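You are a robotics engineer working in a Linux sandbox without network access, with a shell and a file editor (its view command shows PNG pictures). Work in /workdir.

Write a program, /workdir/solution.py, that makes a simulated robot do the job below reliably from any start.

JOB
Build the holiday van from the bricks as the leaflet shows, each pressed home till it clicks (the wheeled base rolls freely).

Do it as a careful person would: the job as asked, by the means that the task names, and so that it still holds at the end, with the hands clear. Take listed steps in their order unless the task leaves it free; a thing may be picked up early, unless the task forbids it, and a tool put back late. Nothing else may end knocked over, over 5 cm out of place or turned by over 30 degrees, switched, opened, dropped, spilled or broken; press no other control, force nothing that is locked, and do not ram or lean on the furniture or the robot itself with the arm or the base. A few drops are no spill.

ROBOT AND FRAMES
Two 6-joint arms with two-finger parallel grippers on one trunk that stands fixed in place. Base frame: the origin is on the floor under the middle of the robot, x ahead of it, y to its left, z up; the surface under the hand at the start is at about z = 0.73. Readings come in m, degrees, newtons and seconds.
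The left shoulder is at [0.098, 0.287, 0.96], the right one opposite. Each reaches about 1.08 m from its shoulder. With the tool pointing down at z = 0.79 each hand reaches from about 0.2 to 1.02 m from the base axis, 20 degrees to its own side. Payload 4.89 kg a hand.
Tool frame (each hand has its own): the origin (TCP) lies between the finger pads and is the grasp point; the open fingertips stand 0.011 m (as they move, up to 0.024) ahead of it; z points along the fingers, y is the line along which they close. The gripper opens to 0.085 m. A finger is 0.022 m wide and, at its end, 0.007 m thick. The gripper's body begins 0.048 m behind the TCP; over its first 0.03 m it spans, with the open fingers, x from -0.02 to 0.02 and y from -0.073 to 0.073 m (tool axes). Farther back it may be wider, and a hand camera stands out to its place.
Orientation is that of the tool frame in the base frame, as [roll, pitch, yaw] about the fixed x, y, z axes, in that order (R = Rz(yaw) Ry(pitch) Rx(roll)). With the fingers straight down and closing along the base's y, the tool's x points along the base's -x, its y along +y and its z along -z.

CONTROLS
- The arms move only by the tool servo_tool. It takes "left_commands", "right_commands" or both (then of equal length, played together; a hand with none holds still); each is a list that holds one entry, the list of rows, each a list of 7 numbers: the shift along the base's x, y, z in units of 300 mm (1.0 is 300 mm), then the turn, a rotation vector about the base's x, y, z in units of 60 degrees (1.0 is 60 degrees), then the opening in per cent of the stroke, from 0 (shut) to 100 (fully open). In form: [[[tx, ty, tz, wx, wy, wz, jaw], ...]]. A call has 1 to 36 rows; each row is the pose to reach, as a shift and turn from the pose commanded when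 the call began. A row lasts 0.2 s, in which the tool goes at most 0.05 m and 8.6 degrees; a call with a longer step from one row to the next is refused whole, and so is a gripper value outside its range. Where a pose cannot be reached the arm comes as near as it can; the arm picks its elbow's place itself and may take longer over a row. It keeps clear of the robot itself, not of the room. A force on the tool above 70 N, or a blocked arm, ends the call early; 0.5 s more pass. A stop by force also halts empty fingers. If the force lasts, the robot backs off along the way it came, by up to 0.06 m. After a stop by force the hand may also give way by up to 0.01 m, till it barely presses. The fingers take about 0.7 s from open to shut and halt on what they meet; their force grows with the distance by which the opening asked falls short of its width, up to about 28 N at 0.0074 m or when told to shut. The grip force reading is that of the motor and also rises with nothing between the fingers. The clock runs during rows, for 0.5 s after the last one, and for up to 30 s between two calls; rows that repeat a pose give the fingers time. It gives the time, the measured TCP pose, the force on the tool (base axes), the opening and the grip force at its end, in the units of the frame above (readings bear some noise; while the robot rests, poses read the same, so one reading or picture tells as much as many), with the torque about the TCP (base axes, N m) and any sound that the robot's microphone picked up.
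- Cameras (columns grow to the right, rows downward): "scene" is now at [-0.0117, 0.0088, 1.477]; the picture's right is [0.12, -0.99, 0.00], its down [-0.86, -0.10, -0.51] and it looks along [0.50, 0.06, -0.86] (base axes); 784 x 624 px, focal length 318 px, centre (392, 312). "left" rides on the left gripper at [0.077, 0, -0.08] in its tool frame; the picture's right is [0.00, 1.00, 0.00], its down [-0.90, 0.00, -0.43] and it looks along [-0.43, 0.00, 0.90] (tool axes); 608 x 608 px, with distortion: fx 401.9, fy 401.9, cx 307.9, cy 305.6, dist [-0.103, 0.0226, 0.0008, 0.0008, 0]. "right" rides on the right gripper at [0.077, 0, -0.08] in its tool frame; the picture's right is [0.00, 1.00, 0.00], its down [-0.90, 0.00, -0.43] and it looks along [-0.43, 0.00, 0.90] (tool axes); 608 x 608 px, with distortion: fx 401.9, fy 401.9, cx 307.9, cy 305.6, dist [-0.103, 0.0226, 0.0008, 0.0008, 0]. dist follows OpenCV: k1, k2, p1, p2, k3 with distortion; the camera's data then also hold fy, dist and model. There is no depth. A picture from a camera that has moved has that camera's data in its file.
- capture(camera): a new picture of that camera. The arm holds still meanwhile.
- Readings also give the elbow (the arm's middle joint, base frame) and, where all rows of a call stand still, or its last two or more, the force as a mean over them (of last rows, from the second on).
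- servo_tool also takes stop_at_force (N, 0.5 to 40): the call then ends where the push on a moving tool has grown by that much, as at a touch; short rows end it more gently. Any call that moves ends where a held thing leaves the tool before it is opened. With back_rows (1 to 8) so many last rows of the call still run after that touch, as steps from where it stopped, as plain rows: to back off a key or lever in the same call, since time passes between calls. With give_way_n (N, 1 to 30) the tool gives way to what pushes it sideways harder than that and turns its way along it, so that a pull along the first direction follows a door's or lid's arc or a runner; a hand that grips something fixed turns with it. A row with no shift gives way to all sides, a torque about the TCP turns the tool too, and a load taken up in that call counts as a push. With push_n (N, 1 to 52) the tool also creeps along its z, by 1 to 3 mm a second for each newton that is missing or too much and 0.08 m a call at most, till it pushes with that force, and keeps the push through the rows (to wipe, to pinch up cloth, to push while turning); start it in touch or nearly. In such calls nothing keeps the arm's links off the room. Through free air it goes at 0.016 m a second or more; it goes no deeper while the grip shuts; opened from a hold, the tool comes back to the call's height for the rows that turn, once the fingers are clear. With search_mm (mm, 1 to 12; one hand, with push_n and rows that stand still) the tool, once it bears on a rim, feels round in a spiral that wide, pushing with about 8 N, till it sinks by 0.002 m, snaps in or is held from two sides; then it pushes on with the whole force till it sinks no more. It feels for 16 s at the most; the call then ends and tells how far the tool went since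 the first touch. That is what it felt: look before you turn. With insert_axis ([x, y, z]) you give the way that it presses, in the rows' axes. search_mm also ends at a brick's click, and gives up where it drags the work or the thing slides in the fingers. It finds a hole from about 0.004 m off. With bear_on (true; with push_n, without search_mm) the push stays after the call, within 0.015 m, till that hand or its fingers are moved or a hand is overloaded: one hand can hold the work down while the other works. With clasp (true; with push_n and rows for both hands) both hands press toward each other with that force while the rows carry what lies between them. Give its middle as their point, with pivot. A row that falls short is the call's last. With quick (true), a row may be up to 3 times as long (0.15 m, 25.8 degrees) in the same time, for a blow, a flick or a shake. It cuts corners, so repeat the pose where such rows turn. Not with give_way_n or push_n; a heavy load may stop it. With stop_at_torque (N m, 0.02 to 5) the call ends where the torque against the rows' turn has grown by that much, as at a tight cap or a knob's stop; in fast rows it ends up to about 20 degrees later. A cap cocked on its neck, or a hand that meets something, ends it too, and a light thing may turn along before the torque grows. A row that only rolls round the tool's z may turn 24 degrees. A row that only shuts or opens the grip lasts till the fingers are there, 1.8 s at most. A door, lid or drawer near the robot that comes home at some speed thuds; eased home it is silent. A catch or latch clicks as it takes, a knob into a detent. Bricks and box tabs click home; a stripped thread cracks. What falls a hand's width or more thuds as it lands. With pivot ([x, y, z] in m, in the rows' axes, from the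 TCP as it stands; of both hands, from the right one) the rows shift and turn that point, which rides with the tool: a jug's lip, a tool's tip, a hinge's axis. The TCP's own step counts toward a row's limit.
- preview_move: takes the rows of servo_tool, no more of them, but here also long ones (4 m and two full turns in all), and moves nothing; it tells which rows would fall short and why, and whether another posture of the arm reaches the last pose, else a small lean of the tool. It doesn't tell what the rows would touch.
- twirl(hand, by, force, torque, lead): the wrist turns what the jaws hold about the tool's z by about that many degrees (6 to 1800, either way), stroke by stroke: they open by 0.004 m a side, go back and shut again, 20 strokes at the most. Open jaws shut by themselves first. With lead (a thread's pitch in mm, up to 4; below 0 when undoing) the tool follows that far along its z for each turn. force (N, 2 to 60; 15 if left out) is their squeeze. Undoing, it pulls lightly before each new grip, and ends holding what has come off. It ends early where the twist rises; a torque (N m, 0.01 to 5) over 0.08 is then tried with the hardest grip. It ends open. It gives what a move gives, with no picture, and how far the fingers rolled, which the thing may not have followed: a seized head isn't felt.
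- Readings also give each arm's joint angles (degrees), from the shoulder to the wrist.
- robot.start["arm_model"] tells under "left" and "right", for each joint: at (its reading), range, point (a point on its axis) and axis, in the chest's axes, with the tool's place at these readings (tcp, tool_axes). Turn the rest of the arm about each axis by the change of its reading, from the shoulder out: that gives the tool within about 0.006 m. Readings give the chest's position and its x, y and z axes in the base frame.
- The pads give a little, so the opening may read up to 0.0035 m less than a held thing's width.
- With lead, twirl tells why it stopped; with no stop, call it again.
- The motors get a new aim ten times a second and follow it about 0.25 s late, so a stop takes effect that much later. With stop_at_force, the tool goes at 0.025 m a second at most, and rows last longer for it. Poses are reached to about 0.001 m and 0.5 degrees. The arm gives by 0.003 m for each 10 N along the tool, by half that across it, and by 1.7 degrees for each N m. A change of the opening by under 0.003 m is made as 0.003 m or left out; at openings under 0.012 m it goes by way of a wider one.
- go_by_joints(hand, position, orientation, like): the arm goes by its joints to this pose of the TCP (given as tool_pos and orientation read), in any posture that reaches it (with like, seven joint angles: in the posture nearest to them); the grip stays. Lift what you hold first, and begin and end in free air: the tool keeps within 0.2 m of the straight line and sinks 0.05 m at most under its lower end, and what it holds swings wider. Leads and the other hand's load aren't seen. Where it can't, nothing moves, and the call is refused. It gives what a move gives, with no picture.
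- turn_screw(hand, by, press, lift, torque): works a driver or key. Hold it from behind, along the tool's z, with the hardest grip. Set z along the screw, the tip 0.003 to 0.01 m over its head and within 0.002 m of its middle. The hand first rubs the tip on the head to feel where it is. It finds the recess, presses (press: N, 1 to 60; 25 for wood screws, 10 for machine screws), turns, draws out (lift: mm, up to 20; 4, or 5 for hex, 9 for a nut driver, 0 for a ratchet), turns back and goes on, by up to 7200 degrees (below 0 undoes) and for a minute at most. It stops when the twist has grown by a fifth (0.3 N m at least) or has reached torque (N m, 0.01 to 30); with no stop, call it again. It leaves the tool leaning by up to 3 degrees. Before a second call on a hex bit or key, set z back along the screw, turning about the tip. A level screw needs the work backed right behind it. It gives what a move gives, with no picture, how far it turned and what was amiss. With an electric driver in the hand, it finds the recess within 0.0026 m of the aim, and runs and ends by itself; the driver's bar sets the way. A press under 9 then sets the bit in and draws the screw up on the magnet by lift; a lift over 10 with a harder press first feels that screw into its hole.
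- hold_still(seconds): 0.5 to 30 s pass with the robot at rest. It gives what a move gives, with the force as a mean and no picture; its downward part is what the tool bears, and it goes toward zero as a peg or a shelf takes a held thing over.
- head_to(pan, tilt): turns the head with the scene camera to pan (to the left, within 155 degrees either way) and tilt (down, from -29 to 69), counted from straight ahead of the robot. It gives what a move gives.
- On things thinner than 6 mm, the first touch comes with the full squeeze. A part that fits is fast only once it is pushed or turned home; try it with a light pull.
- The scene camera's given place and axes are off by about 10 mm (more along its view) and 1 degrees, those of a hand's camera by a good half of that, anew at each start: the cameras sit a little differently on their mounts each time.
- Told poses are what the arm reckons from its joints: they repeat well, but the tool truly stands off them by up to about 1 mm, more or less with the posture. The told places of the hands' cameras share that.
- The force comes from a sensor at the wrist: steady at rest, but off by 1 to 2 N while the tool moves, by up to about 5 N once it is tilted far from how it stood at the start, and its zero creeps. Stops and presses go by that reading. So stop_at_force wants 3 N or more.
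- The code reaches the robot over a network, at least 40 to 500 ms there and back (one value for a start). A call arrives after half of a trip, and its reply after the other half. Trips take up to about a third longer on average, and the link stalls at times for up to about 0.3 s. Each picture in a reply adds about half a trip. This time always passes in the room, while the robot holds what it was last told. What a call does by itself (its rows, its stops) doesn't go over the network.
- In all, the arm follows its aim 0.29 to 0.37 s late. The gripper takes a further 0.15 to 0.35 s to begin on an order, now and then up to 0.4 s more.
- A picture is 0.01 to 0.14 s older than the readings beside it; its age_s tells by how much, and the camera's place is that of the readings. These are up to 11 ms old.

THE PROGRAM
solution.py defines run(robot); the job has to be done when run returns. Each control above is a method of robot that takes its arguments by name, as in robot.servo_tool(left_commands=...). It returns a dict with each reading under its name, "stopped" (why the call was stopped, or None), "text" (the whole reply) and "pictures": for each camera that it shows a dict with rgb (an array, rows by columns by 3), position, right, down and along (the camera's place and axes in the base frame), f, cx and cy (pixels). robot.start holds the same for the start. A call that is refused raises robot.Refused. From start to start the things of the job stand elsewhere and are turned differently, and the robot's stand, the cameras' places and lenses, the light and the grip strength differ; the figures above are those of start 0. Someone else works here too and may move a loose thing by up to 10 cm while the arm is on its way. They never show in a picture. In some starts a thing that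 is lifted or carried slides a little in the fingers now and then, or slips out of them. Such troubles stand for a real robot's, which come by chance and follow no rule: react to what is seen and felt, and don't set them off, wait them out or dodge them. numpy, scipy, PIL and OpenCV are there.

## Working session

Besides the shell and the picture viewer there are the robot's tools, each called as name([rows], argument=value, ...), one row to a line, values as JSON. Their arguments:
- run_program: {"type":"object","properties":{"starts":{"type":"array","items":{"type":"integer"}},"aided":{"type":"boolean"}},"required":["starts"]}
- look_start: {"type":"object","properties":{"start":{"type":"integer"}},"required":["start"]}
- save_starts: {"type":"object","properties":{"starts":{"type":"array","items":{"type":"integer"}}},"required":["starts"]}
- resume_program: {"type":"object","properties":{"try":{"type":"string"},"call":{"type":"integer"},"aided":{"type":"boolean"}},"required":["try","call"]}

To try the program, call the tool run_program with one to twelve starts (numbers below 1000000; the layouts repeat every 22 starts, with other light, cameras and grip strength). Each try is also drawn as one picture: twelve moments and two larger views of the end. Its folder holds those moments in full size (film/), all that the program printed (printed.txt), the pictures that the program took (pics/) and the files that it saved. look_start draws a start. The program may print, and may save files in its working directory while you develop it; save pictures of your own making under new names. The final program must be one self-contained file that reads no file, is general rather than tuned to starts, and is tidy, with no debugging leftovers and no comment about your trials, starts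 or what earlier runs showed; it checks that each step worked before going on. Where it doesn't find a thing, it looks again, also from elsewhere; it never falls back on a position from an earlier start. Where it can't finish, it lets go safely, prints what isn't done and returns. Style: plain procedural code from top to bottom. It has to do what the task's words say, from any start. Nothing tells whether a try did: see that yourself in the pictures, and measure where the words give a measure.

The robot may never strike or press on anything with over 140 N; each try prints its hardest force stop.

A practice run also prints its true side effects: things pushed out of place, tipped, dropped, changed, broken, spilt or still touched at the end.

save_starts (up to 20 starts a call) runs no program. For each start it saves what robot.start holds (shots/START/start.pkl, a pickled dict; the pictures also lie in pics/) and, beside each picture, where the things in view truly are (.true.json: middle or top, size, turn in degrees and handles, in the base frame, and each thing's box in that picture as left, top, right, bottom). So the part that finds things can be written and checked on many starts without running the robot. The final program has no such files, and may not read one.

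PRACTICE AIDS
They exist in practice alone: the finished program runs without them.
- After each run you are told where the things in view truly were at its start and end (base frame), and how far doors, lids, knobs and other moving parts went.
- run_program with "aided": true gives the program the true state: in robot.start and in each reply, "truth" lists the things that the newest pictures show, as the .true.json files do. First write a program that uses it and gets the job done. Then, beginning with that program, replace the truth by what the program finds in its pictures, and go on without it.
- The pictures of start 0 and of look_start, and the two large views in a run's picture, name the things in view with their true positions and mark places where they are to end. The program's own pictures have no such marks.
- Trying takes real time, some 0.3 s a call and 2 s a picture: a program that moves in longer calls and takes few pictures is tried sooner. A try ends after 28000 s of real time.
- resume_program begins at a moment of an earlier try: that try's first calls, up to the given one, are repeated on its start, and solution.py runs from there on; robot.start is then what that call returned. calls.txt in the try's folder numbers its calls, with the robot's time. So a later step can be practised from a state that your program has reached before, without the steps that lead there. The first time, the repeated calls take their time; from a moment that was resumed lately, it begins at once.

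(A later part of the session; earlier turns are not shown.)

run_program(starts=[230,231,232,233,234,235,236,237,238,239,240,241], aided=false)

```text
start 230: the program ran to its end; ended at 994 s after 431 calls; force stops 0; side effects: none; picture: runs/032_start230/film.png
truly, at the start (base frame, m): dark grey wheeled base middle [0.666, 0.072, 0.76], turned -90.0 degrees; blue two-by-four brick middle [0.631, -0.291, 0.754], turned 42.0 degrees; blue two-by-four brick middle [0.558, 0.26, 0.754], turned -81.0 degrees; blue two-by-four brick middle [0.5, 0.226, 0.754], turned -97.0 degrees; blue two-by-four sloped brick middle [0.468, -0.025, 0.754], turned 72.0 degrees; blue two-by-four brick middle [0.621, 0.348, 0.754], turned -176.0 degrees; white one-by-four window frame middle [0.44, 0.05, 0.763], turned 44.0 degrees; white one-by-three window frame middle [0.443, 0.39, 0.758], turned -99.0 degrees; white one-by-three window frame middle [0.511, 0.321, 0.763], turned -102.0 degrees; blue two-by-four brick middle [0.49, -0.237, 0.754], turned -27.0 degrees; white three-by-four building plate middle [0.564, 0.136, 0.747], turned -88.0 degrees; white three-by-four building plate middle [0.456, -0.113, 0.747], turned 178.0 degrees; red two-by-two brick middle [0.551, -0.307, 0.754], turned -39.0 degrees; yellow two-by-two brick middle [0.491, 0.149, 0.754], turned -142.0 degrees; green round brick middle [0.625, -0.133, 0.754], turned -15.0 degrees; toy wheel middle [0.626, 0.122, 0.756], turned to -0.0 degrees (shut 0.0, open 360.0)
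truly, at the end (base frame, m): dark grey wheeled base middle [0.676, 0.085, 0.76], turned -91.0 degrees; blue two-by-four brick middle [0.677, 0.133, 0.805], turned -1.0 degrees; blue two-by-four brick middle [0.676, 0.101, 0.786], turned -1.0 degrees; blue two-by-four brick middle [0.677, 0.133, 0.786], turned -1.0 degrees; blue two-by-four sloped brick middle [0.674, 0.037, 0.786], turned -91.0 degrees; blue two-by-four brick middle [0.675, 0.069, 0.786], turned -1.0 degrees; white one-by-four window frame middle [0.675, 0.061, 0.814], turned -2.0 degrees; white one-by-three window frame middle [0.652, 0.094, 0.814], turned -91.0 degrees; white one-by-three window frame middle [0.7, 0.093, 0.814], turned -91.0 degrees; blue two-by-four brick middle [0.677, 0.133, 0.824], turned -1.0 degrees; white three-by-four building plate middle [0.676, 0.125, 0.837], turned -1.0 degrees; white three-by-four building plate middle [0.675, 0.077, 0.837], turned -1.0 degrees; red two-by-two brick middle [0.677, 0.133, 0.85], turned 89.0 degrees; yellow two-by-two brick middle [0.676, 0.101, 0.85], turned -91.0 degrees; green round brick middle [0.675, 0.069, 0.85], turned 179.0 degrees
truly, parts that move: toy wheel turns from 0 (shut) to 360 (open) degrees: -0 at the start, -36.9 to 27.9 on the way, -28.1 at the end
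The van is built.

start 231: the program ran to its end; ended at 889 s after 465 calls; force stops 0; side effects: none; picture: runs/032_start231/film.png
truly, at the start (base frame, m): dark grey wheeled base middle [0.516, 0.022, 0.76], turned -90.0 degrees; blue two-by-four brick middle [0.314, -0.03, 0.754], turned 59.0 degrees; blue two-by-four brick middle [0.407, 0.318, 0.754], turned 140.0 degrees; blue two-by-four brick middle [0.483, 0.153, 0.754], turned 93.0 degrees; blue two-by-four sloped brick middle [0.443, -0.235, 0.754], turned -72.0 degrees; blue two-by-four brick middle [0.291, 0.083, 0.754], turned -167.0 degrees; white one-by-four window frame middle [0.322, 0.299, 0.763], turned -38.0 degrees; white one-by-three window frame middle [0.425, 0.209, 0.763], turned -169.0 degrees; white one-by-three window frame middle [0.268, 0.23, 0.758], turned 11.0 degrees; blue two-by-four brick middle [0.363, -0.416, 0.754], turned -60.0 degrees; white three-by-four building plate middle [0.414, 0.086, 0.747], turned -88.0 degrees; white three-by-four building plate middle [0.333, -0.146, 0.747], turned -106.0 degrees; red two-by-two brick middle [0.486, -0.435, 0.754], turned 25.0 degrees; yellow two-by-two brick middle [0.27, 0.17, 0.749], turned 64.0 degrees; green round brick middle [0.46, -0.36, 0.754], turned 129.0 degrees; toy wheel middle [0.556, 0.071, 0.756], turned to -0.0 degrees (shut 0.0, open 360.0)
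truly, at the end (base frame, m): dark grey wheeled base middle [0.513, 0.024, 0.76], turned -92.0 degrees; blue two-by-four brick middle [0.515, 0.072, 0.786], turned -2.0 degrees; blue two-by-four brick middle [0.515, 0.072, 0.805], turned -2.0 degrees; blue two-by-four brick middle [0.514, 0.04, 0.786], turned 178.0 degrees; blue two-by-four sloped brick middle [0.512, -0.024, 0.786], turned -92.0 degrees; blue two-by-four brick middle [0.513, 0.008, 0.786], turned -2.0 degrees; white one-by-four window frame middle [0.512, 0.0, 0.815], turned 178.0 degrees; white one-by-three window frame middle [0.538, 0.031, 0.815], turned -92.0 degrees; white one-by-three window frame middle [0.49, 0.033, 0.815], turned 88.0 degrees; blue two-by-four brick middle [0.515, 0.072, 0.824], turned -2.0 degrees; white three-by-four building plate middle [0.515, 0.064, 0.837], turned -2.0 degrees; white three-by-four building plate middle [0.513, 0.016, 0.837], turned 178.0 degrees; red two-by-two brick middle [0.515, 0.072, 0.85], turned 88.0 degrees; yellow two-by-two brick middle [0.514, 0.04, 0.85], turned 178.0 degrees; green round brick middle [0.513, 0.008, 0.85], turned -92.0 degrees
truly, parts that move: toy wheel turns from 0 (shut) to 360 (open) degrees: -0 at the start, -49.5 to 72.7 on the way, -0.7 at the end
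The window slipped out of the fingers.
The van is built.

start 232: the program ran to its end; ended at 1047 s after 491 calls; force stops 0; side effects: none; picture: runs/032_start232/film.png
truly, at the start (base frame, m): dark grey wheeled base middle [0.666, 0.072, 0.76], turned -90.0 degrees; blue two-by-four brick middle [0.515, -0.184, 0.754], turned -70.0 degrees; blue two-by-four brick middle [0.571, 0.34, 0.754], turned -119.0 degrees; blue two-by-four brick middle [0.633, 0.203, 0.754], turned 93.0 degrees; blue two-by-four sloped brick middle [0.548, -0.416, 0.754], turned -55.0 degrees; blue two-by-four brick middle [0.638, 0.298, 0.754], turned 87.0 degrees; white one-by-four window frame middle [0.576, 0.278, 0.763], turned 179.0 degrees; white one-by-three window frame middle [0.484, 0.384, 0.759], turned 84.0 degrees; white one-by-three window frame middle [0.449, 0.056, 0.763], turned 160.0 degrees; blue two-by-four brick middle [0.628, -0.278, 0.754], turned -132.0 degrees; white three-by-four building plate middle [0.564, 0.136, 0.747], turned -88.0 degrees; white three-by-four building plate middle [0.448, -0.075, 0.747], turned 147.0 degrees; red two-by-two brick middle [0.453, -0.188, 0.754], turned -164.0 degrees; yellow two-by-two brick middle [0.42, 0.303, 0.748], turned -12.0 degrees; green round brick middle [0.621, -0.349, 0.754], turned 120.0 degrees; brick board middle [0.605, -0.03, 0.736], turned -90.0 degrees
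truly, at the end (base frame, m): dark grey wheeled base middle [0.66, 0.08, 0.76], turned -91.0 degrees; blue two-by-four brick middle [0.661, 0.128, 0.805], turned -1.0 degrees; blue two-by-four brick middle [0.659, 0.064, 0.786], turned -1.0 degrees; blue two-by-four brick middle [0.66, 0.096, 0.786], turned 179.0 degrees; blue two-by-four sloped brick middle [0.659, 0.032, 0.786], turned -91.0 degrees; blue two-by-four brick middle [0.661, 0.128, 0.786], turned 179.0 degrees; white one-by-four window frame middle [0.659, 0.056, 0.815], turned -1.0 degrees; white one-by-three window frame middle [0.636, 0.089, 0.815], turned 89.0 degrees; white one-by-three window frame middle [0.684, 0.088, 0.815], turned -91.0 degrees; blue two-by-four brick middle [0.661, 0.128, 0.824], turned -1.0 degrees; white three-by-four building plate middle [0.66, 0.12, 0.837], turned -1.0 degrees; white three-by-four building plate middle [0.659, 0.072, 0.837], turned 179.0 degrees; red two-by-two brick middle [0.661, 0.128, 0.85], turned -91.0 degrees; yellow two-by-two brick middle [0.66, 0.096, 0.85], turned 89.0 degrees; green round brick middle [0.659, 0.064, 0.85], turned -91.0 degrees
truly, parts that move: toy wheel turns from 0 (shut) to 360 (open) degrees: -0 at the start, -29.1 to 11.9 on the way, -23 at the end
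The van is built.

start 233: the program ran to its end; ended at 1115 s after 619 calls; force stops 0; side effects: none; picture: runs/032_start233/film.png
truly, at the start (base frame, m): dark grey wheeled base middle [0.454, 0.025, 0.76], turned -90.0 degrees; blue two-by-four brick middle [0.236, -0.063, 0.754], turned 110.0 degrees; blue two-by-four brick middle [0.421, 0.155, 0.754], turned 93.0 degrees; blue two-by-four sloped brick middle [0.416, -0.312, 0.754], turned -60.0 degrees; blue two-by-four brick middle [0.411, 0.271, 0.754], turned -174.0 degrees; white one-by-four window frame middle [0.237, 0.176, 0.763], turned 21.0 degrees; white one-by-three window frame middle [0.381, 0.346, 0.738], turned 7.0 degrees; white one-by-three window frame middle [0.238, 0.063, 0.763], turned -47.0 degrees; blue two-by-four brick middle [0.325, -0.338, 0.754], turned -37.0 degrees; white three-by-four building plate middle [0.343, 0.117, 0.747], turned 109.0 degrees; white three-by-four building plate middle [0.238, -0.177, 0.747], turned 169.0 degrees; red two-by-two brick middle [0.382, -0.448, 0.754], turned 23.0 degrees; yellow two-by-two brick middle [0.306, 0.338, 0.747], turned 90.0 degrees; green round brick middle [0.427, -0.224, 0.754], turned 134.0 degrees; van leaflet middle [0.681, -0.156, 0.863], turned -91.0 degrees; toy wheel middle [0.494, 0.074, 0.756], turned to -0.0 degrees (shut 0.0, open 360.0)
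truly, at the end (base frame, m): dark grey wheeled base middle [0.455, 0.019, 0.76], turned -90.0 degrees; blue two-by-four brick middle [0.455, 0.067, 0.824], turned 180.0 degrees; blue two-by-four brick middle [0.455, 0.035, 0.786], turned 180.0 degrees; blue two-by-four brick middle [0.455, 0.067, 0.786], turned 180.0 degrees; blue two-by-four sloped brick middle [0.455, -0.029, 0.786], turned -90.0 degrees; blue two-by-four brick middle [0.455, 0.003, 0.786], turned 0.0 degrees; white one-by-four window frame middle [0.455, -0.005, 0.814], turned 0.0 degrees; white one-by-three window frame middle [0.431, 0.027, 0.814], turned 89.0 degrees; white one-by-three window frame middle [0.479, 0.027, 0.814], turned 90.0 degrees; blue two-by-four brick middle [0.455, 0.067, 0.805], turned 0.0 degrees; white three-by-four building plate middle [0.455, 0.059, 0.837], turned 180.0 degrees; white three-by-four building plate middle [0.455, 0.011, 0.837], turned 0.0 degrees; red two-by-two brick middle [0.455, 0.067, 0.85], turned 90.0 degrees; yellow two-by-two brick middle [0.455, 0.035, 0.85], turned 180.0 degrees; green round brick middle [0.455, 0.003, 0.85], turned 89.0 degrees; van leaflet middle [0.681, -0.156, 0.863], turned -91.0 degrees
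truly, parts that move: toy wheel turns from 0 (shut) to 360 (open) degrees: -0 at the start, -11.5 to 57.3 on the way, 50.2 at the end
The van is built.

start 234: the program ran to its end; ended at 946 s after 522 calls; force stops 0; side effects: none; picture: runs/032_start234/film.png
truly, at the start (base frame, m): dark grey wheeled base middle [0.616, 0.072, 0.76], turned -90.0 degrees; blue two-by-four brick middle [0.363, -0.162, 0.747], turned 82.0 degrees; blue two-by-four brick middle [0.505, 0.295, 0.754], turned 91.0 degrees; blue two-by-four brick middle [0.513, 0.383, 0.75], turned -133.0 degrees; blue two-by-four sloped brick middle [0.378, -0.324, 0.752], turned -80.0 degrees; blue two-by-four brick middle [0.584, 0.334, 0.754], turned -87.0 degrees; white one-by-four window frame middle [0.417, 0.217, 0.763], turned 87.0 degrees; white one-by-three window frame middle [0.427, 0.332, 0.763], turned 179.0 degrees; white one-by-three window frame middle [0.472, -0.17, 0.763], turned -14.0 degrees; blue two-by-four brick middle [0.431, -0.24, 0.754], turned 174.0 degrees; white three-by-four building plate middle [0.429, 0.014, 0.747], turned -24.0 degrees; white three-by-four building plate middle [0.57, -0.207, 0.747], turned 82.0 degrees; red two-by-two brick middle [0.577, -0.369, 0.754], turned 92.0 degrees; yellow two-by-two brick middle [0.464, 0.217, 0.754], turned 54.0 degrees; green round brick middle [0.523, -0.117, 0.754], turned 103.0 degrees; toy wheel middle [0.656, 0.121, 0.756], turned to -0.0 degrees (shut 0.0, open 360.0)
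truly, at the end (base frame, m): dark grey wheeled base middle [0.62, 0.081, 0.76], turned -95.0 degrees; blue two-by-four brick middle [0.623, 0.128, 0.824], turned -5.0 degrees; blue two-by-four brick middle [0.621, 0.097, 0.786], turned 175.0 degrees; blue two-by-four brick middle [0.623, 0.128, 0.805], turned 175.0 degrees; blue two-by-four sloped brick middle [0.616, 0.033, 0.786], turned -95.0 degrees; blue two-by-four brick middle [0.623, 0.128, 0.786], turned -5.0 degrees; white one-by-four window frame middle [0.618, 0.057, 0.815], turned -5.0 degrees; white one-by-three window frame middle [0.596, 0.09, 0.815], turned -95.0 degrees; white one-by-three window frame middle [0.644, 0.087, 0.815], turned 85.0 degrees; blue two-by-four brick middle [0.618, 0.065, 0.786], turned -5.0 degrees; white three-by-four building plate middle [0.623, 0.12, 0.837], turned -5.0 degrees; white three-by-four building plate middle [0.619, 0.073, 0.837], turned 175.0 degrees; red two-by-two brick middle [0.623, 0.128, 0.85], turned 175.0 degrees; yellow two-by-two brick middle [0.621, 0.097, 0.85], turned 175.0 degrees; green round brick middle [0.618, 0.065, 0.85], turned -95.0 degrees
truly, parts that move: toy wheel turns from 0 (shut) to 360 (open) degrees: -0 at the start, -45.6 to 6.7 on the way, -20.1 at the end
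The van is built.

start 235: the program ran to its end; ended at 760 s after 415 calls; force stops 0; side effects: none; picture: runs/032_start235/film.png
truly, at the start (base frame, m): dark grey wheeled base middle [0.608, 0.106, 0.76], turned -90.0 degrees; blue two-by-four brick middle [0.399, -0.342, 0.754], turned 12.0 degrees; blue two-by-four brick middle [0.471, 0.256, 0.754], turned -153.0 degrees; blue two-by-four brick middle [0.585, 0.245, 0.754], turned 97.0 degrees; blue two-by-four sloped brick middle [0.559, -0.318, 0.754], turned 2.0 degrees; blue two-by-four brick middle [0.478, 0.411, 0.751], turned 102.0 degrees; white one-by-four window frame middle [0.41, -0.063, 0.763], turned -6.0 degrees; white one-by-three window frame middle [0.386, 0.193, 0.763], turned -77.0 degrees; white one-by-three window frame middle [0.425, 0.415, 0.759], turned 75.0 degrees; blue two-by-four brick middle [0.574, -0.145, 0.754], turned -42.0 degrees; white three-by-four building plate middle [0.505, 0.168, 0.747], turned -88.0 degrees; white three-by-four building plate middle [0.407, -0.18, 0.747], turned -143.0 degrees; red two-by-two brick middle [0.51, -0.228, 0.754], turned -30.0 degrees; yellow two-by-two brick middle [0.361, 0.031, 0.747], turned 7.0 degrees; green round brick middle [0.497, -0.38, 0.754], turned 60.0 degrees; toy wheel middle [0.648, 0.155, 0.756], turned to -0.0 degrees (shut 0.0, open 360.0)
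truly, at the end (base frame, m): dark grey wheeled base middle [0.605, 0.11, 0.76], turned -90.0 degrees; blue two-by-four brick middle [0.605, 0.158, 0.805], turned -180.0 degrees; blue two-by-four brick middle [0.605, 0.158, 0.786], turned -180.0 degrees; blue two-by-four brick middle [0.605, 0.126, 0.786], turned -180.0 degrees; blue two-by-four sloped brick middle [0.605, 0.062, 0.786], turned -90.0 degrees; blue two-by-four brick middle [0.605, 0.158, 0.824], turned -180.0 degrees; white one-by-four window frame middle [0.605, 0.086, 0.814], turned 0.0 degrees; white one-by-three window frame middle [0.629, 0.118, 0.815], turned 90.0 degrees; white one-by-three window frame middle [0.581, 0.118, 0.815], turned 90.0 degrees; blue two-by-four brick middle [0.605, 0.094, 0.786], turned -180.0 degrees; white three-by-four building plate middle [0.605, 0.15, 0.837], turned 0.0 degrees; white three-by-four building plate middle [0.605, 0.102, 0.837], turned -180.0 degrees; red two-by-two brick middle [0.605, 0.158, 0.85], turned 0.0 degrees; yellow two-by-two brick middle [0.605, 0.126, 0.85], turned -180.0 degrees; green round brick middle [0.605, 0.094, 0.85], turned -90.0 degrees
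truly, parts that move: toy wheel turns from 0 (shut) to 360 (open) degrees: -0 at the start, -43.4 to 9.5 on the way, -12 at the end
The van is built.

start 236: the program ran to its end; ended at 1075 s after 476 calls; force stops 0; side effects: none; picture: runs/032_start236/film.png
truly, at the start (base frame, m): dark grey wheeled base middle [0.616, 0.122, 0.76], turned -90.0 degrees; blue two-by-four brick middle [0.524, -0.087, 0.754], turned -5.0 degrees; blue two-by-four brick middle [0.427, 0.365, 0.754], turned -36.0 degrees; blue two-by-four brick middle [0.563, 0.264, 0.754], turned -163.0 degrees; blue two-by-four sloped brick middle [0.541, -0.251, 0.754], turned 88.0 degrees; blue two-by-four brick middle [0.532, 0.425, 0.753], turned 102.0 degrees; white one-by-four window frame middle [0.489, 0.258, 0.763], turned -101.0 degrees; white one-by-three window frame middle [0.438, 0.015, 0.763], turned -71.0 degrees; white one-by-three window frame middle [0.454, 0.294, 0.763], turned -94.0 degrees; blue two-by-four brick middle [0.404, -0.378, 0.754], turned 111.0 degrees; white three-by-four building plate middle [0.39, 0.1, 0.747], turned 180.0 degrees; white three-by-four building plate middle [0.418, -0.203, 0.747], turned 51.0 degrees; red two-by-two brick middle [0.57, -0.362, 0.754], turned 116.0 degrees; yellow two-by-two brick middle [0.452, 0.124, 0.754], turned -85.0 degrees; green round brick middle [0.436, -0.067, 0.754], turned 80.0 degrees; toy wheel middle [0.576, 0.172, 0.756], turned to -0.0 degrees (shut 0.0, open 360.0)
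truly, at the end (base frame, m): dark grey wheeled base middle [0.62, 0.12, 0.76], turned -91.0 degrees; blue two-by-four brick middle [0.622, 0.168, 0.786], turned -1.0 degrees; blue two-by-four brick middle [0.62, 0.104, 0.786], turned 179.0 degrees; blue two-by-four brick middle [0.621, 0.136, 0.786], turned -1.0 degrees; blue two-by-four sloped brick middle [0.619, 0.072, 0.786], turned -91.0 degrees; blue two-by-four brick middle [0.621, 0.168, 0.805], turned 179.0 degrees; white one-by-four window frame middle [0.62, 0.096, 0.815], turned -1.0 degrees; white one-by-three window frame middle [0.644, 0.127, 0.815], turned -92.0 degrees; white one-by-three window frame middle [0.597, 0.128, 0.814], turned -91.0 degrees; blue two-by-four brick middle [0.621, 0.168, 0.824], turned 179.0 degrees; white three-by-four building plate middle [0.621, 0.16, 0.837], turned 179.0 degrees; white three-by-four building plate middle [0.62, 0.112, 0.837], turned -1.0 degrees; red two-by-two brick middle [0.621, 0.168, 0.85], turned 179.0 degrees; yellow two-by-two brick middle [0.621, 0.136, 0.85], turned -1.0 degrees; green round brick middle [0.62, 0.104, 0.85], turned -92.0 degrees
truly, parts that move: toy wheel turns from 0 (shut) to 360 (open) degrees: -0 at the start, -65.1 to 31.8 on the way, 19.9 at the end
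The windscreen slipped out of the fingers.
The van is built.

start 237: the program ran to its end; ended at 1260 s after 547 calls; force stops 0; side effects: none; picture: runs/032_start237/film.png
truly, at the start (base frame, m): dark grey wheeled base middle [0.722, 0.211, 0.76], turned -45.0 degrees; blue two-by-four brick middle [0.822, -0.209, 0.754], turned 11.0 degrees; blue two-by-four brick middle [0.428, 0.27, 0.754], turned -23.0 degrees; blue two-by-four brick middle [0.671, -0.004, 0.754], turned -149.0 degrees; blue two-by-four sloped brick middle [0.754, -0.096, 0.754], turned -41.0 degrees; blue two-by-four brick middle [0.566, 0.098, 0.754], turned -93.0 degrees; white one-by-four window frame middle [0.511, 0.193, 0.763], turned -70.0 degrees; white one-by-three window frame middle [0.432, 0.187, 0.763], turned 160.0 degrees; white one-by-three window frame middle [0.591, 0.176, 0.763], turned 168.0 degrees; blue two-by-four brick middle [0.942, -0.295, 0.751], turned 114.0 degrees; white three-by-four building plate middle [0.6, 0.274, 0.747], turned 125.0 degrees; white three-by-four building plate middle [0.805, -0.001, 0.747], turned -99.0 degrees; red two-by-two brick middle [0.907, -0.024, 0.754], turned 152.0 degrees; yellow two-by-two brick middle [0.585, 0.005, 0.749], turned 94.0 degrees; green round brick middle [0.824, -0.112, 0.754], turned -42.0 degrees; toy wheel middle [0.716, 0.274, 0.756], turned to -0.0 degrees (shut 0.0, open 360.0)
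truly, at the end (base frame, m): dark grey wheeled base middle [0.709, 0.204, 0.76], turned -48.0 degrees; blue two-by-four brick middle [0.677, 0.24, 0.805], turned -138.0 degrees; blue two-by-four brick middle [0.719, 0.192, 0.786], turned 42.0 degrees; blue two-by-four brick middle [0.698, 0.216, 0.786], turned 42.0 degrees; blue two-by-four sloped brick middle [0.741, 0.168, 0.786], turned -48.0 degrees; blue two-by-four brick middle [0.677, 0.24, 0.786], turned -138.0 degrees; white one-by-four window frame middle [0.725, 0.186, 0.815], turned -138.0 degrees; white one-by-three window frame middle [0.685, 0.194, 0.815], turned -48.0 degrees; blue two-by-four brick middle [0.677, 0.24, 0.824], turned -138.0 degrees; white three-by-four building plate middle [0.682, 0.234, 0.837], turned -138.0 degrees; white three-by-four building plate middle [0.714, 0.198, 0.837], turned 42.0 degrees; red two-by-two brick middle [0.677, 0.24, 0.85], turned -48.0 degrees; yellow two-by-two brick middle [0.698, 0.216, 0.85], turned -48.0 degrees; green round brick middle [0.719, 0.192, 0.85], turned -48.0 degrees
truly, parts that move: toy wheel turns from 0 (shut) to 360 (open) degrees: -0 at the start, -48.5 to 39.2 on the way, -9.5 at the end
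The van is built.

start 238: the program ran to its end; ended at 1082 s after 513 calls; force stops 0; side effects: none; picture: runs/032_start238/film.png
truly, at the start (base frame, m): dark grey wheeled base middle [0.566, 0.022, 0.76], turned -90.0 degrees; blue two-by-four brick middle [0.513, -0.192, 0.754], turned -69.0 degrees; blue two-by-four brick middle [0.313, 0.216, 0.747], turned 97.0 degrees; blue two-by-four brick middle [0.383, 0.338, 0.747], turned 180.0 degrees; blue two-by-four sloped brick middle [0.418, -0.476, 0.754], turned 171.0 degrees; blue two-by-four brick middle [0.535, 0.328, 0.751], turned 89.0 degrees; white one-by-four window frame middle [0.396, -0.169, 0.763], turned 41.0 degrees; white one-by-three window frame middle [0.358, 0.031, 0.763], turned 76.0 degrees; white one-by-three window frame middle [0.4, -0.04, 0.763], turned 28.0 degrees; blue two-by-four brick middle [0.325, -0.28, 0.751], turned -11.0 degrees; white three-by-four building plate middle [0.527, 0.152, 0.747], turned 32.0 degrees; white three-by-four building plate middle [0.541, -0.352, 0.747], turned 163.0 degrees; red two-by-two brick middle [0.5, -0.448, 0.754], turned 15.0 degrees; yellow two-by-two brick middle [0.423, 0.155, 0.754], turned -159.0 degrees; green round brick middle [0.325, -0.466, 0.748], turned 89.0 degrees; toy wheel middle [0.606, 0.071, 0.756], turned to -0.0 degrees (shut 0.0, open 360.0)
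truly, at the end (base frame, m): dark grey wheeled base middle [0.568, 0.021, 0.76], turned -89.0 degrees; blue two-by-four brick middle [0.568, 0.037, 0.786], turned 1.0 degrees; blue two-by-four brick middle [0.568, 0.005, 0.786], turned 1.0 degrees; blue two-by-four brick middle [0.567, 0.069, 0.824], turned -179.0 degrees; blue two-by-four sloped brick middle [0.568, -0.027, 0.786], turned -89.0 degrees; blue two-by-four brick middle [0.567, 0.069, 0.786], turned -179.0 degrees; white one-by-four window frame middle [0.568, -0.003, 0.815], turned 1.0 degrees; white one-by-three window frame middle [0.544, 0.029, 0.814], turned 90.0 degrees; white one-by-three window frame middle [0.592, 0.03, 0.815], turned 91.0 degrees; blue two-by-four brick middle [0.567, 0.069, 0.805], turned -179.0 degrees; white three-by-four building plate middle [0.567, 0.061, 0.837], turned 1.0 degrees; white three-by-four building plate middle [0.568, 0.013, 0.837], turned 1.0 degrees; red two-by-two brick middle [0.567, 0.069, 0.85], turned 90.0 degrees; yellow two-by-two brick middle [0.568, 0.037, 0.85], turned -89.0 degrees; green round brick middle [0.568, 0.005, 0.85], turned 0.0 degrees
truly, parts that move: toy wheel turns from 0 (shut) to 360 (open) degrees: -0 at the start, -8.2 to 18.6 on the way, 1.2 at the end
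The van is built.

start 239: the program ran to its end; ended at 885 s after 464 calls; force stops 0; side effects: none; picture: runs/032_start239/film.png
truly, at the start (base frame, m): dark grey wheeled base middle [0.667, 0.204, 0.76], turned -45.0 degrees; blue two-by-four brick middle [0.84, -0.116, 0.754], turned -177.0 degrees; blue two-by-four brick middle [0.431, 0.283, 0.754], turned 136.0 degrees; blue two-by-four brick middle [0.535, 0.076, 0.754], turned -123.0 degrees; blue two-by-four sloped brick middle [0.563, -0.063, 0.746], turned -177.0 degrees; blue two-by-four brick middle [0.487, 0.344, 0.754], turned 132.0 degrees; white one-by-four window frame middle [0.397, 0.181, 0.763], turned 108.0 degrees; white one-by-three window frame middle [0.334, 0.27, 0.763], turned -21.0 degrees; white one-by-three window frame middle [0.628, -0.011, 0.763], turned -41.0 degrees; blue two-by-four brick middle [0.885, -0.2, 0.754], turned -35.0 degrees; white three-by-four building plate middle [0.434, 0.401, 0.745], turned -133.0 degrees; white three-by-four building plate middle [0.687, -0.128, 0.747], turned -151.0 degrees; red two-by-two brick middle [0.764, 0.017, 0.754], turned 123.0 degrees; yellow two-by-two brick middle [0.537, 0.287, 0.754], turned 1.0 degrees; green round brick middle [0.965, -0.148, 0.754], turned -92.0 degrees; van leaflet middle [0.859, 0.377, 0.863], turned -36.0 degrees
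truly, at the end (base frame, m): dark grey wheeled base middle [0.667, 0.209, 0.76], turned -45.0 degrees; blue two-by-four brick middle [0.633, 0.243, 0.805], turned 45.0 degrees; blue two-by-four brick middle [0.678, 0.198, 0.786], turned 45.0 degrees; blue two-by-four brick middle [0.633, 0.243, 0.786], turned 45.0 degrees; blue two-by-four sloped brick middle [0.701, 0.175, 0.786], turned -45.0 degrees; blue two-by-four brick middle [0.655, 0.22, 0.786], turned -135.0 degrees; white one-by-four window frame middle [0.684, 0.192, 0.814], turned 45.0 degrees; white one-by-three window frame middle [0.644, 0.198, 0.814], turned -45.0 degrees; blue two-by-four brick middle [0.633, 0.243, 0.824], turned 45.0 degrees; white three-by-four building plate middle [0.672, 0.203, 0.837], turned 45.0 degrees; white three-by-four building plate middle [0.639, 0.237, 0.837], turned -135.0 degrees; red two-by-two brick middle [0.633, 0.243, 0.85], turned 135.0 degrees; yellow two-by-two brick middle [0.655, 0.22, 0.85], turned -135.0 degrees; green round brick middle [0.678, 0.198, 0.85], turned -135.0 degrees
truly, parts that move: toy wheel turns from 0 (shut) to 360 (open) degrees: -0 at the start, -30 to 6.7 on the way, -8 at the end
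The brick slipped out of the fingers.
The plate slipped out of the fingers.
The van is built.

start 240: the program ran to its end; ended at 797 s after 461 calls; force stops 0; side effects: none; picture: runs/032_start240/film.png
truly, at the start (base frame, m): dark grey wheeled base middle [0.561, 0.118, 0.76], turned -91.0 degrees; blue two-by-four brick middle [0.482, -0.09, 0.754], turned -132.0 degrees; blue two-by-four brick middle [0.347, 0.344, 0.754], turned -156.0 degrees; blue two-by-four brick middle [0.529, 0.249, 0.754], turned 93.0 degrees; blue two-by-four sloped brick middle [0.328, -0.171, 0.754], turned 105.0 degrees; blue two-by-four brick middle [0.493, 0.431, 0.749], turned 18.0 degrees; white one-by-four window frame middle [0.508, 0.342, 0.763], turned 41.0 degrees; white one-by-three window frame middle [0.313, 0.406, 0.758], turned -173.0 degrees; white one-by-three window frame middle [0.34, 0.069, 0.763], turned 92.0 degrees; blue two-by-four brick middle [0.357, -0.37, 0.754], turned 95.0 degrees; white three-by-four building plate middle [0.438, 0.225, 0.747], turned 133.0 degrees; white three-by-four building plate middle [0.534, -0.283, 0.747], turned 67.0 degrees; red two-by-two brick middle [0.456, -0.394, 0.75], turned -136.0 degrees; yellow two-by-two brick middle [0.389, 0.123, 0.754], turned 74.0 degrees; green round brick middle [0.41, -0.139, 0.754], turned -149.0 degrees; toy wheel middle [0.601, 0.167, 0.756], turned to -0.0 degrees (shut 0.0, open 360.0)
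truly, at the end (base frame, m): dark grey wheeled base middle [0.564, 0.121, 0.76], turned -93.0 degrees; blue two-by-four brick middle [0.567, 0.168, 0.786], turned -3.0 degrees; blue two-by-four brick middle [0.564, 0.105, 0.786], turned 177.0 degrees; blue two-by-four brick middle [0.565, 0.136, 0.786], turned 177.0 degrees; blue two-by-four sloped brick middle [0.562, 0.073, 0.786], turned -93.0 degrees; blue two-by-four brick middle [0.567, 0.168, 0.805], turned -3.0 degrees; white one-by-four window frame middle [0.563, 0.097, 0.815], turned -3.0 degrees; white one-by-three window frame middle [0.541, 0.13, 0.814], turned -93.0 degrees; blue two-by-four brick middle [0.567, 0.168, 0.824], turned 177.0 degrees; white three-by-four building plate middle [0.566, 0.16, 0.837], turned 177.0 degrees; white three-by-four building plate middle [0.564, 0.113, 0.837], turned -3.0 degrees; red two-by-two brick middle [0.567, 0.168, 0.85], turned -93.0 degrees; yellow two-by-two brick middle [0.565, 0.137, 0.85], turned 177.0 degrees; green round brick middle [0.563, 0.105, 0.85], turned -3.0 degrees
truly, parts that move: toy wheel turns from 0 (shut) to 360 (open) degrees: -0 at the start, -39.5 to 42.8 on the way, -2.7 at the end
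The van is built.

start 241: the program ran to its end; ended at 862 s after 476 calls; force stops 0; side effects: none; picture: runs/032_start241/film.png
truly, at the start (base frame, m): dark grey wheeled base middle [0.516, 0.072, 0.76], turned -90.0 degrees; blue two-by-four brick middle [0.483, -0.375, 0.754], turned 41.0 degrees; blue two-by-four brick middle [0.28, 0.249, 0.753], turned -154.0 degrees; blue two-by-four brick middle [0.483, 0.203, 0.754], turned 93.0 degrees; blue two-by-four sloped brick middle [0.394, -0.384, 0.754], turned 115.0 degrees; blue two-by-four brick middle [0.466, 0.332, 0.754], turned -68.0 degrees; white one-by-four window frame middle [0.366, 0.221, 0.763], turned -139.0 degrees; white one-by-three window frame middle [0.269, 0.181, 0.751], turned -90.0 degrees; white one-by-three window frame middle [0.432, 0.16, 0.763], turned 106.0 degrees; blue two-by-four brick middle [0.457, -0.152, 0.754], turned 102.0 degrees; white three-by-four building plate middle [0.304, 0.046, 0.747], turned -123.0 degrees; white three-by-four building plate middle [0.302, -0.231, 0.747], turned -105.0 degrees; red two-by-two brick middle [0.493, -0.257, 0.754], turned 19.0 degrees; yellow two-by-two brick middle [0.343, 0.382, 0.749], turned -32.0 degrees; green round brick middle [0.315, -0.391, 0.754], turned 57.0 degrees; toy wheel middle [0.555, 0.023, 0.756], turned to -0.0 degrees (shut 0.0, open 360.0)
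truly, at the end (base frame, m): dark grey wheeled base middle [0.51, 0.078, 0.76], turned -91.0 degrees; blue two-by-four brick middle [0.511, 0.126, 0.805], turned 179.0 degrees; blue two-by-four brick middle [0.511, 0.126, 0.824], turned 179.0 degrees; blue two-by-four brick middle [0.51, 0.094, 0.786], turned 179.0 degrees; blue two-by-four sloped brick middle [0.509, 0.03, 0.786], turned -91.0 degrees; blue two-by-four brick middle [0.51, 0.062, 0.786], turned 179.0 degrees; white one-by-four window frame middle [0.509, 0.054, 0.814], turned 179.0 degrees; white one-by-three window frame middle [0.486, 0.086, 0.815], turned -91.0 degrees; white one-by-three window frame middle [0.534, 0.085, 0.815], turned -91.0 degrees; blue two-by-four brick middle [0.511, 0.126, 0.786], turned 179.0 degrees; white three-by-four building plate middle [0.511, 0.118, 0.837], turned -1.0 degrees; white three-by-four building plate middle [0.51, 0.07, 0.837], turned 179.0 degrees; red two-by-two brick middle [0.511, 0.126, 0.85], turned 89.0 degrees; yellow two-by-two brick middle [0.51, 0.094, 0.85], turned 89.0 degrees; green round brick middle [0.51, 0.062, 0.85], turned -2.0 degrees
truly, parts that move: toy wheel turns from 0 (shut) to 360 (open) degrees: -0 at the start, -35.3 to 6 on the way, -29.9 at the end
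The van is built.
```

```bash
cd /workdir && md5sum solution.py keep/final_b.py && cat endviews.py midviews.py && python endviews.py 032 2 && python midviews.py 032_start237 032_start239 032_start240; ls runs/032_start237 runs/032_start237/film; ls runs/032_start237/pics | wc -l
```

```text
237b0157f48e16972df6f6cd362e89ac  solution.py
237b0157f48e16972df6f6cd362e89ac  keep/final_b.py
import sys,glob,os
from PIL import Image,ImageDraw
runs=sorted(glob.glob(f'runs/{sys.argv[1]}_*'))
n=int(sys.argv[2]) if len(sys.argv)>2 else 2
S=330
cols=6
W=Image.new('RGB',(cols*S,((len(runs)*n+cols-1)//cols)*S))
i=0
for r in runs:
    ps=[p for p in sorted(glob.glob(r+'/pics/*.png'))+sorted(glob.glob(r+'/pics/*.jpg')) if 'scene' not in p]
    for p in ps[-n:]:
        im=Image.open(p).convert('RGB').crop((104,60,504,460)).resize((S,S),Image.LANCZOS)
        ImageDraw.Draw(im).text((4,4),r[-3:]+' '+os.path.basename(p),fill=(255,255,0))
        W.paste(im,((i%cols)*S,(i//cols)*S)); i+=1
W.save('ends.png')
import sys,glob,os
from PIL import Image,ImageDraw
S=165
runs=sys.argv[1:]
cols=12
rows=[]
for r in runs:
    ps=[p for p in sorted(glob.glob(f'runs/{r}/pics/*.png')) if 'scene' not in p]
    n=len(ps)
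    rows.append((r,ps[int(n*0.58):int(n*0.58)+24]))
W=Image.new('RGB',(cols*S,len(runs)*2*S))
for k,(r,ps) in enumerate(rows):
    for i,p in enumerate(ps):
        im=Image.open(p).convert('RGB').crop((104,60,504,460)).resize((S,S),Image.LANCZOS)
        ImageDraw.Draw(im).text((4,4),r[-3:]+' '+os.path.basename(p)[:-4],fill=(255,255,0))
        W.paste(im,((i%cols)*S,(2*k+i//cols)*S))
W.save('mids.png')
runs/032_start237:
calls.txt
film
film.png
pics
printed.txt
solution.py

runs/032_start237/film:
00_0s.png
01_34s.png
02_75s.png
03_155s.png
04_224s.png
05_319s.png
06_404s.png
07_559s.png
08_774s.png
09_955s.png
10_1114s.png
11_1260s.png
252
```

View /workdir/ends.png

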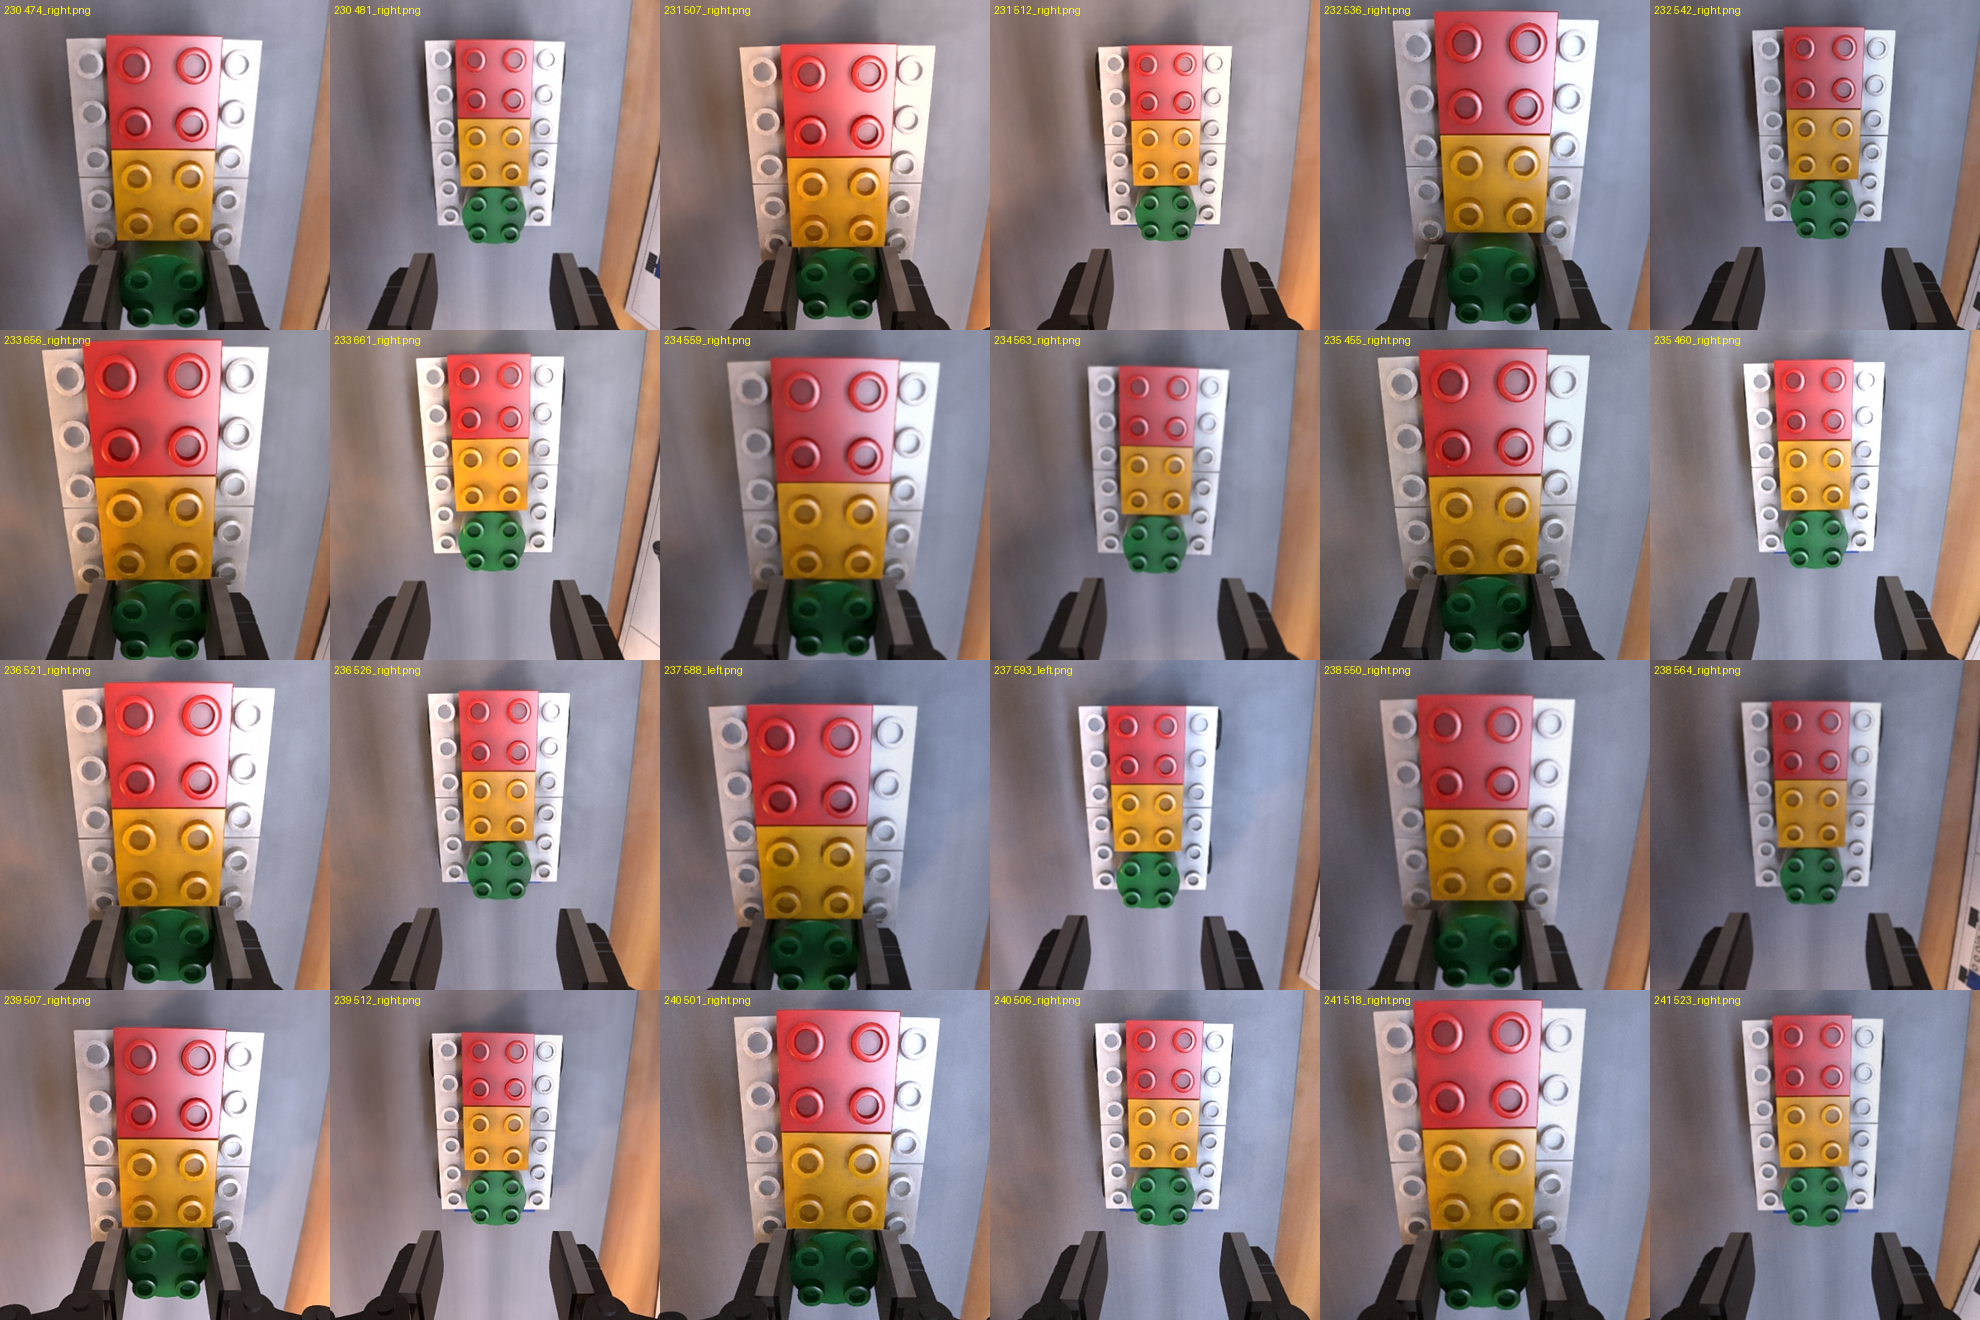

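View /workdir/mids.png

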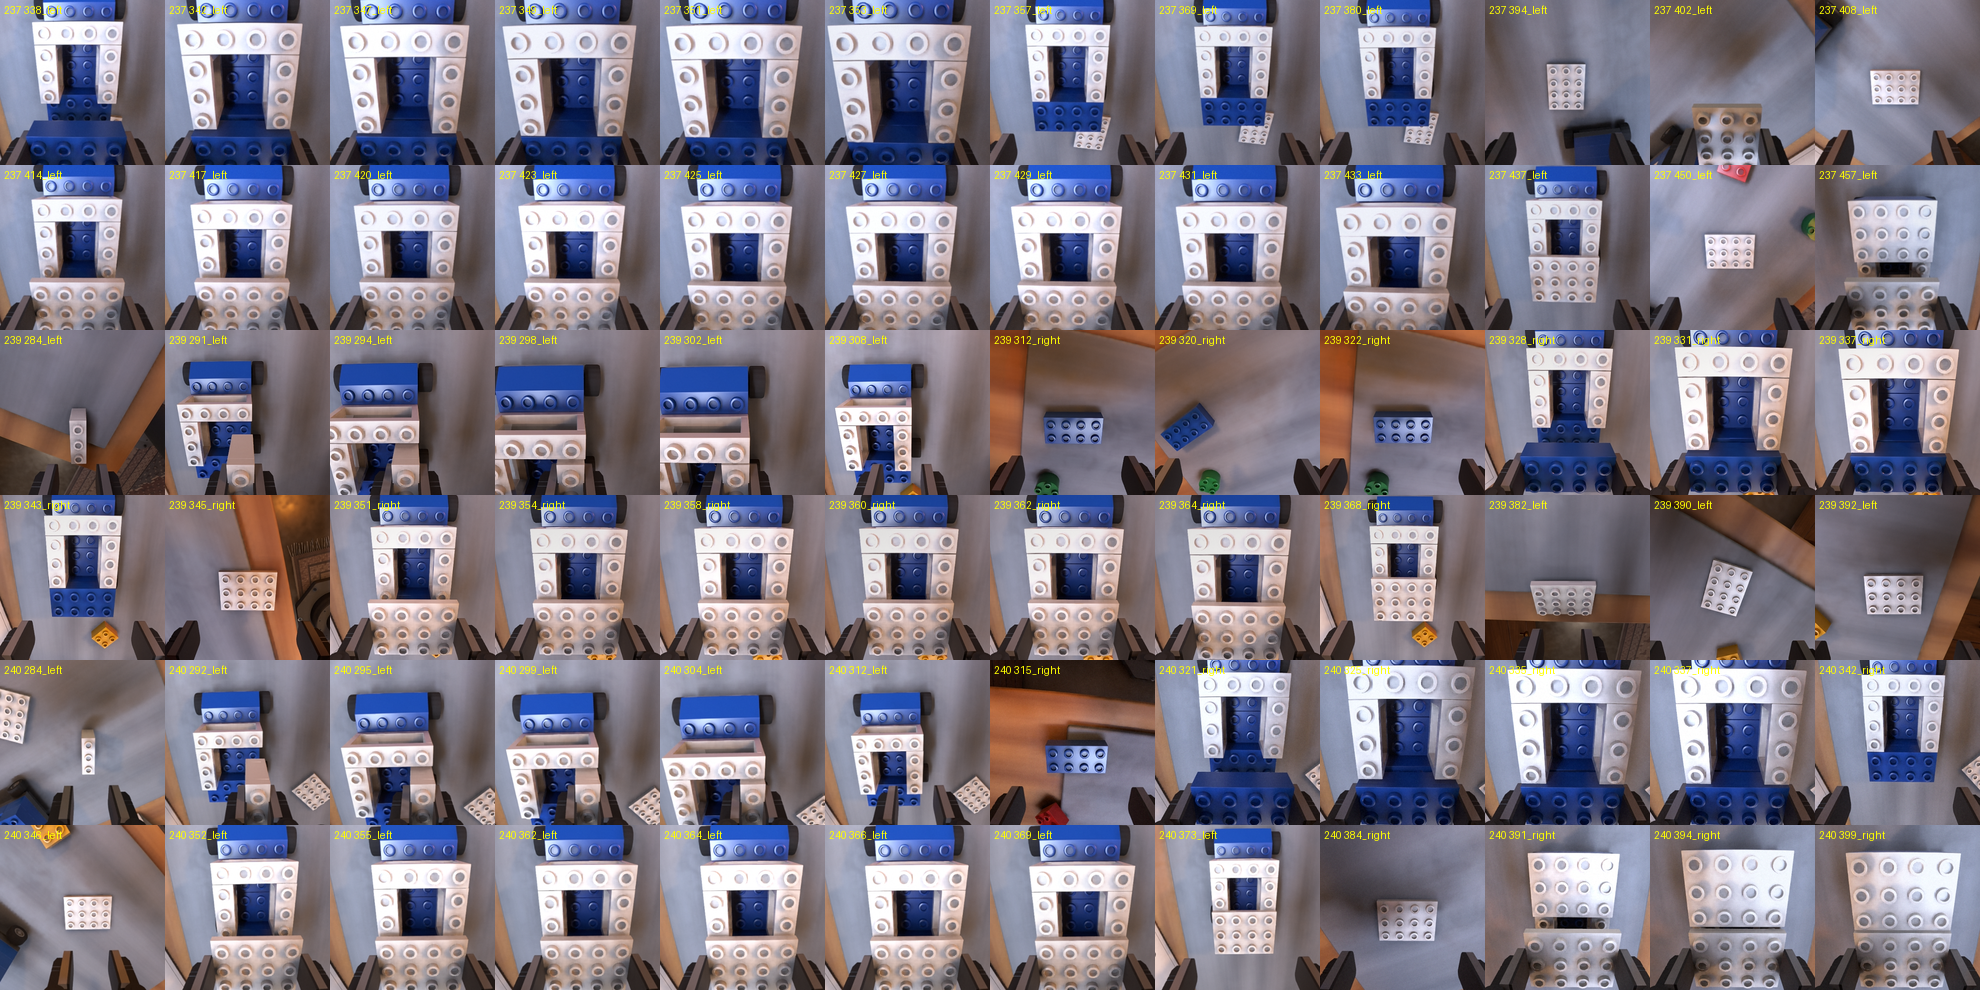

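```bash
cd /workdir && head -5 runs/032_start237/calls.txt | cut -c1-200; grep -c -i "click" runs/032_start2*/calls.txt
```

```text
1 3.0 s servo_tool
2 5.9 s servo_tool
3 6.2 s capture
4 11.7 s servo_tool
5 12.2 s capture
runs/032_start230/calls.txt:0
runs/032_start231/calls.txt:0
runs/032_start232/calls.txt:0
runs/032_start233/calls.txt:0
runs/032_start234/calls.txt:0
runs/032_start235/calls.txt:0
runs/032_start236/calls.txt:0
runs/032_start237/calls.txt:0
runs/032_start238/calls.txt:0
runs/032_start239/calls.txt:0
runs/032_start240/calls.txt:0
runs/032_start241/calls.txt:0
```

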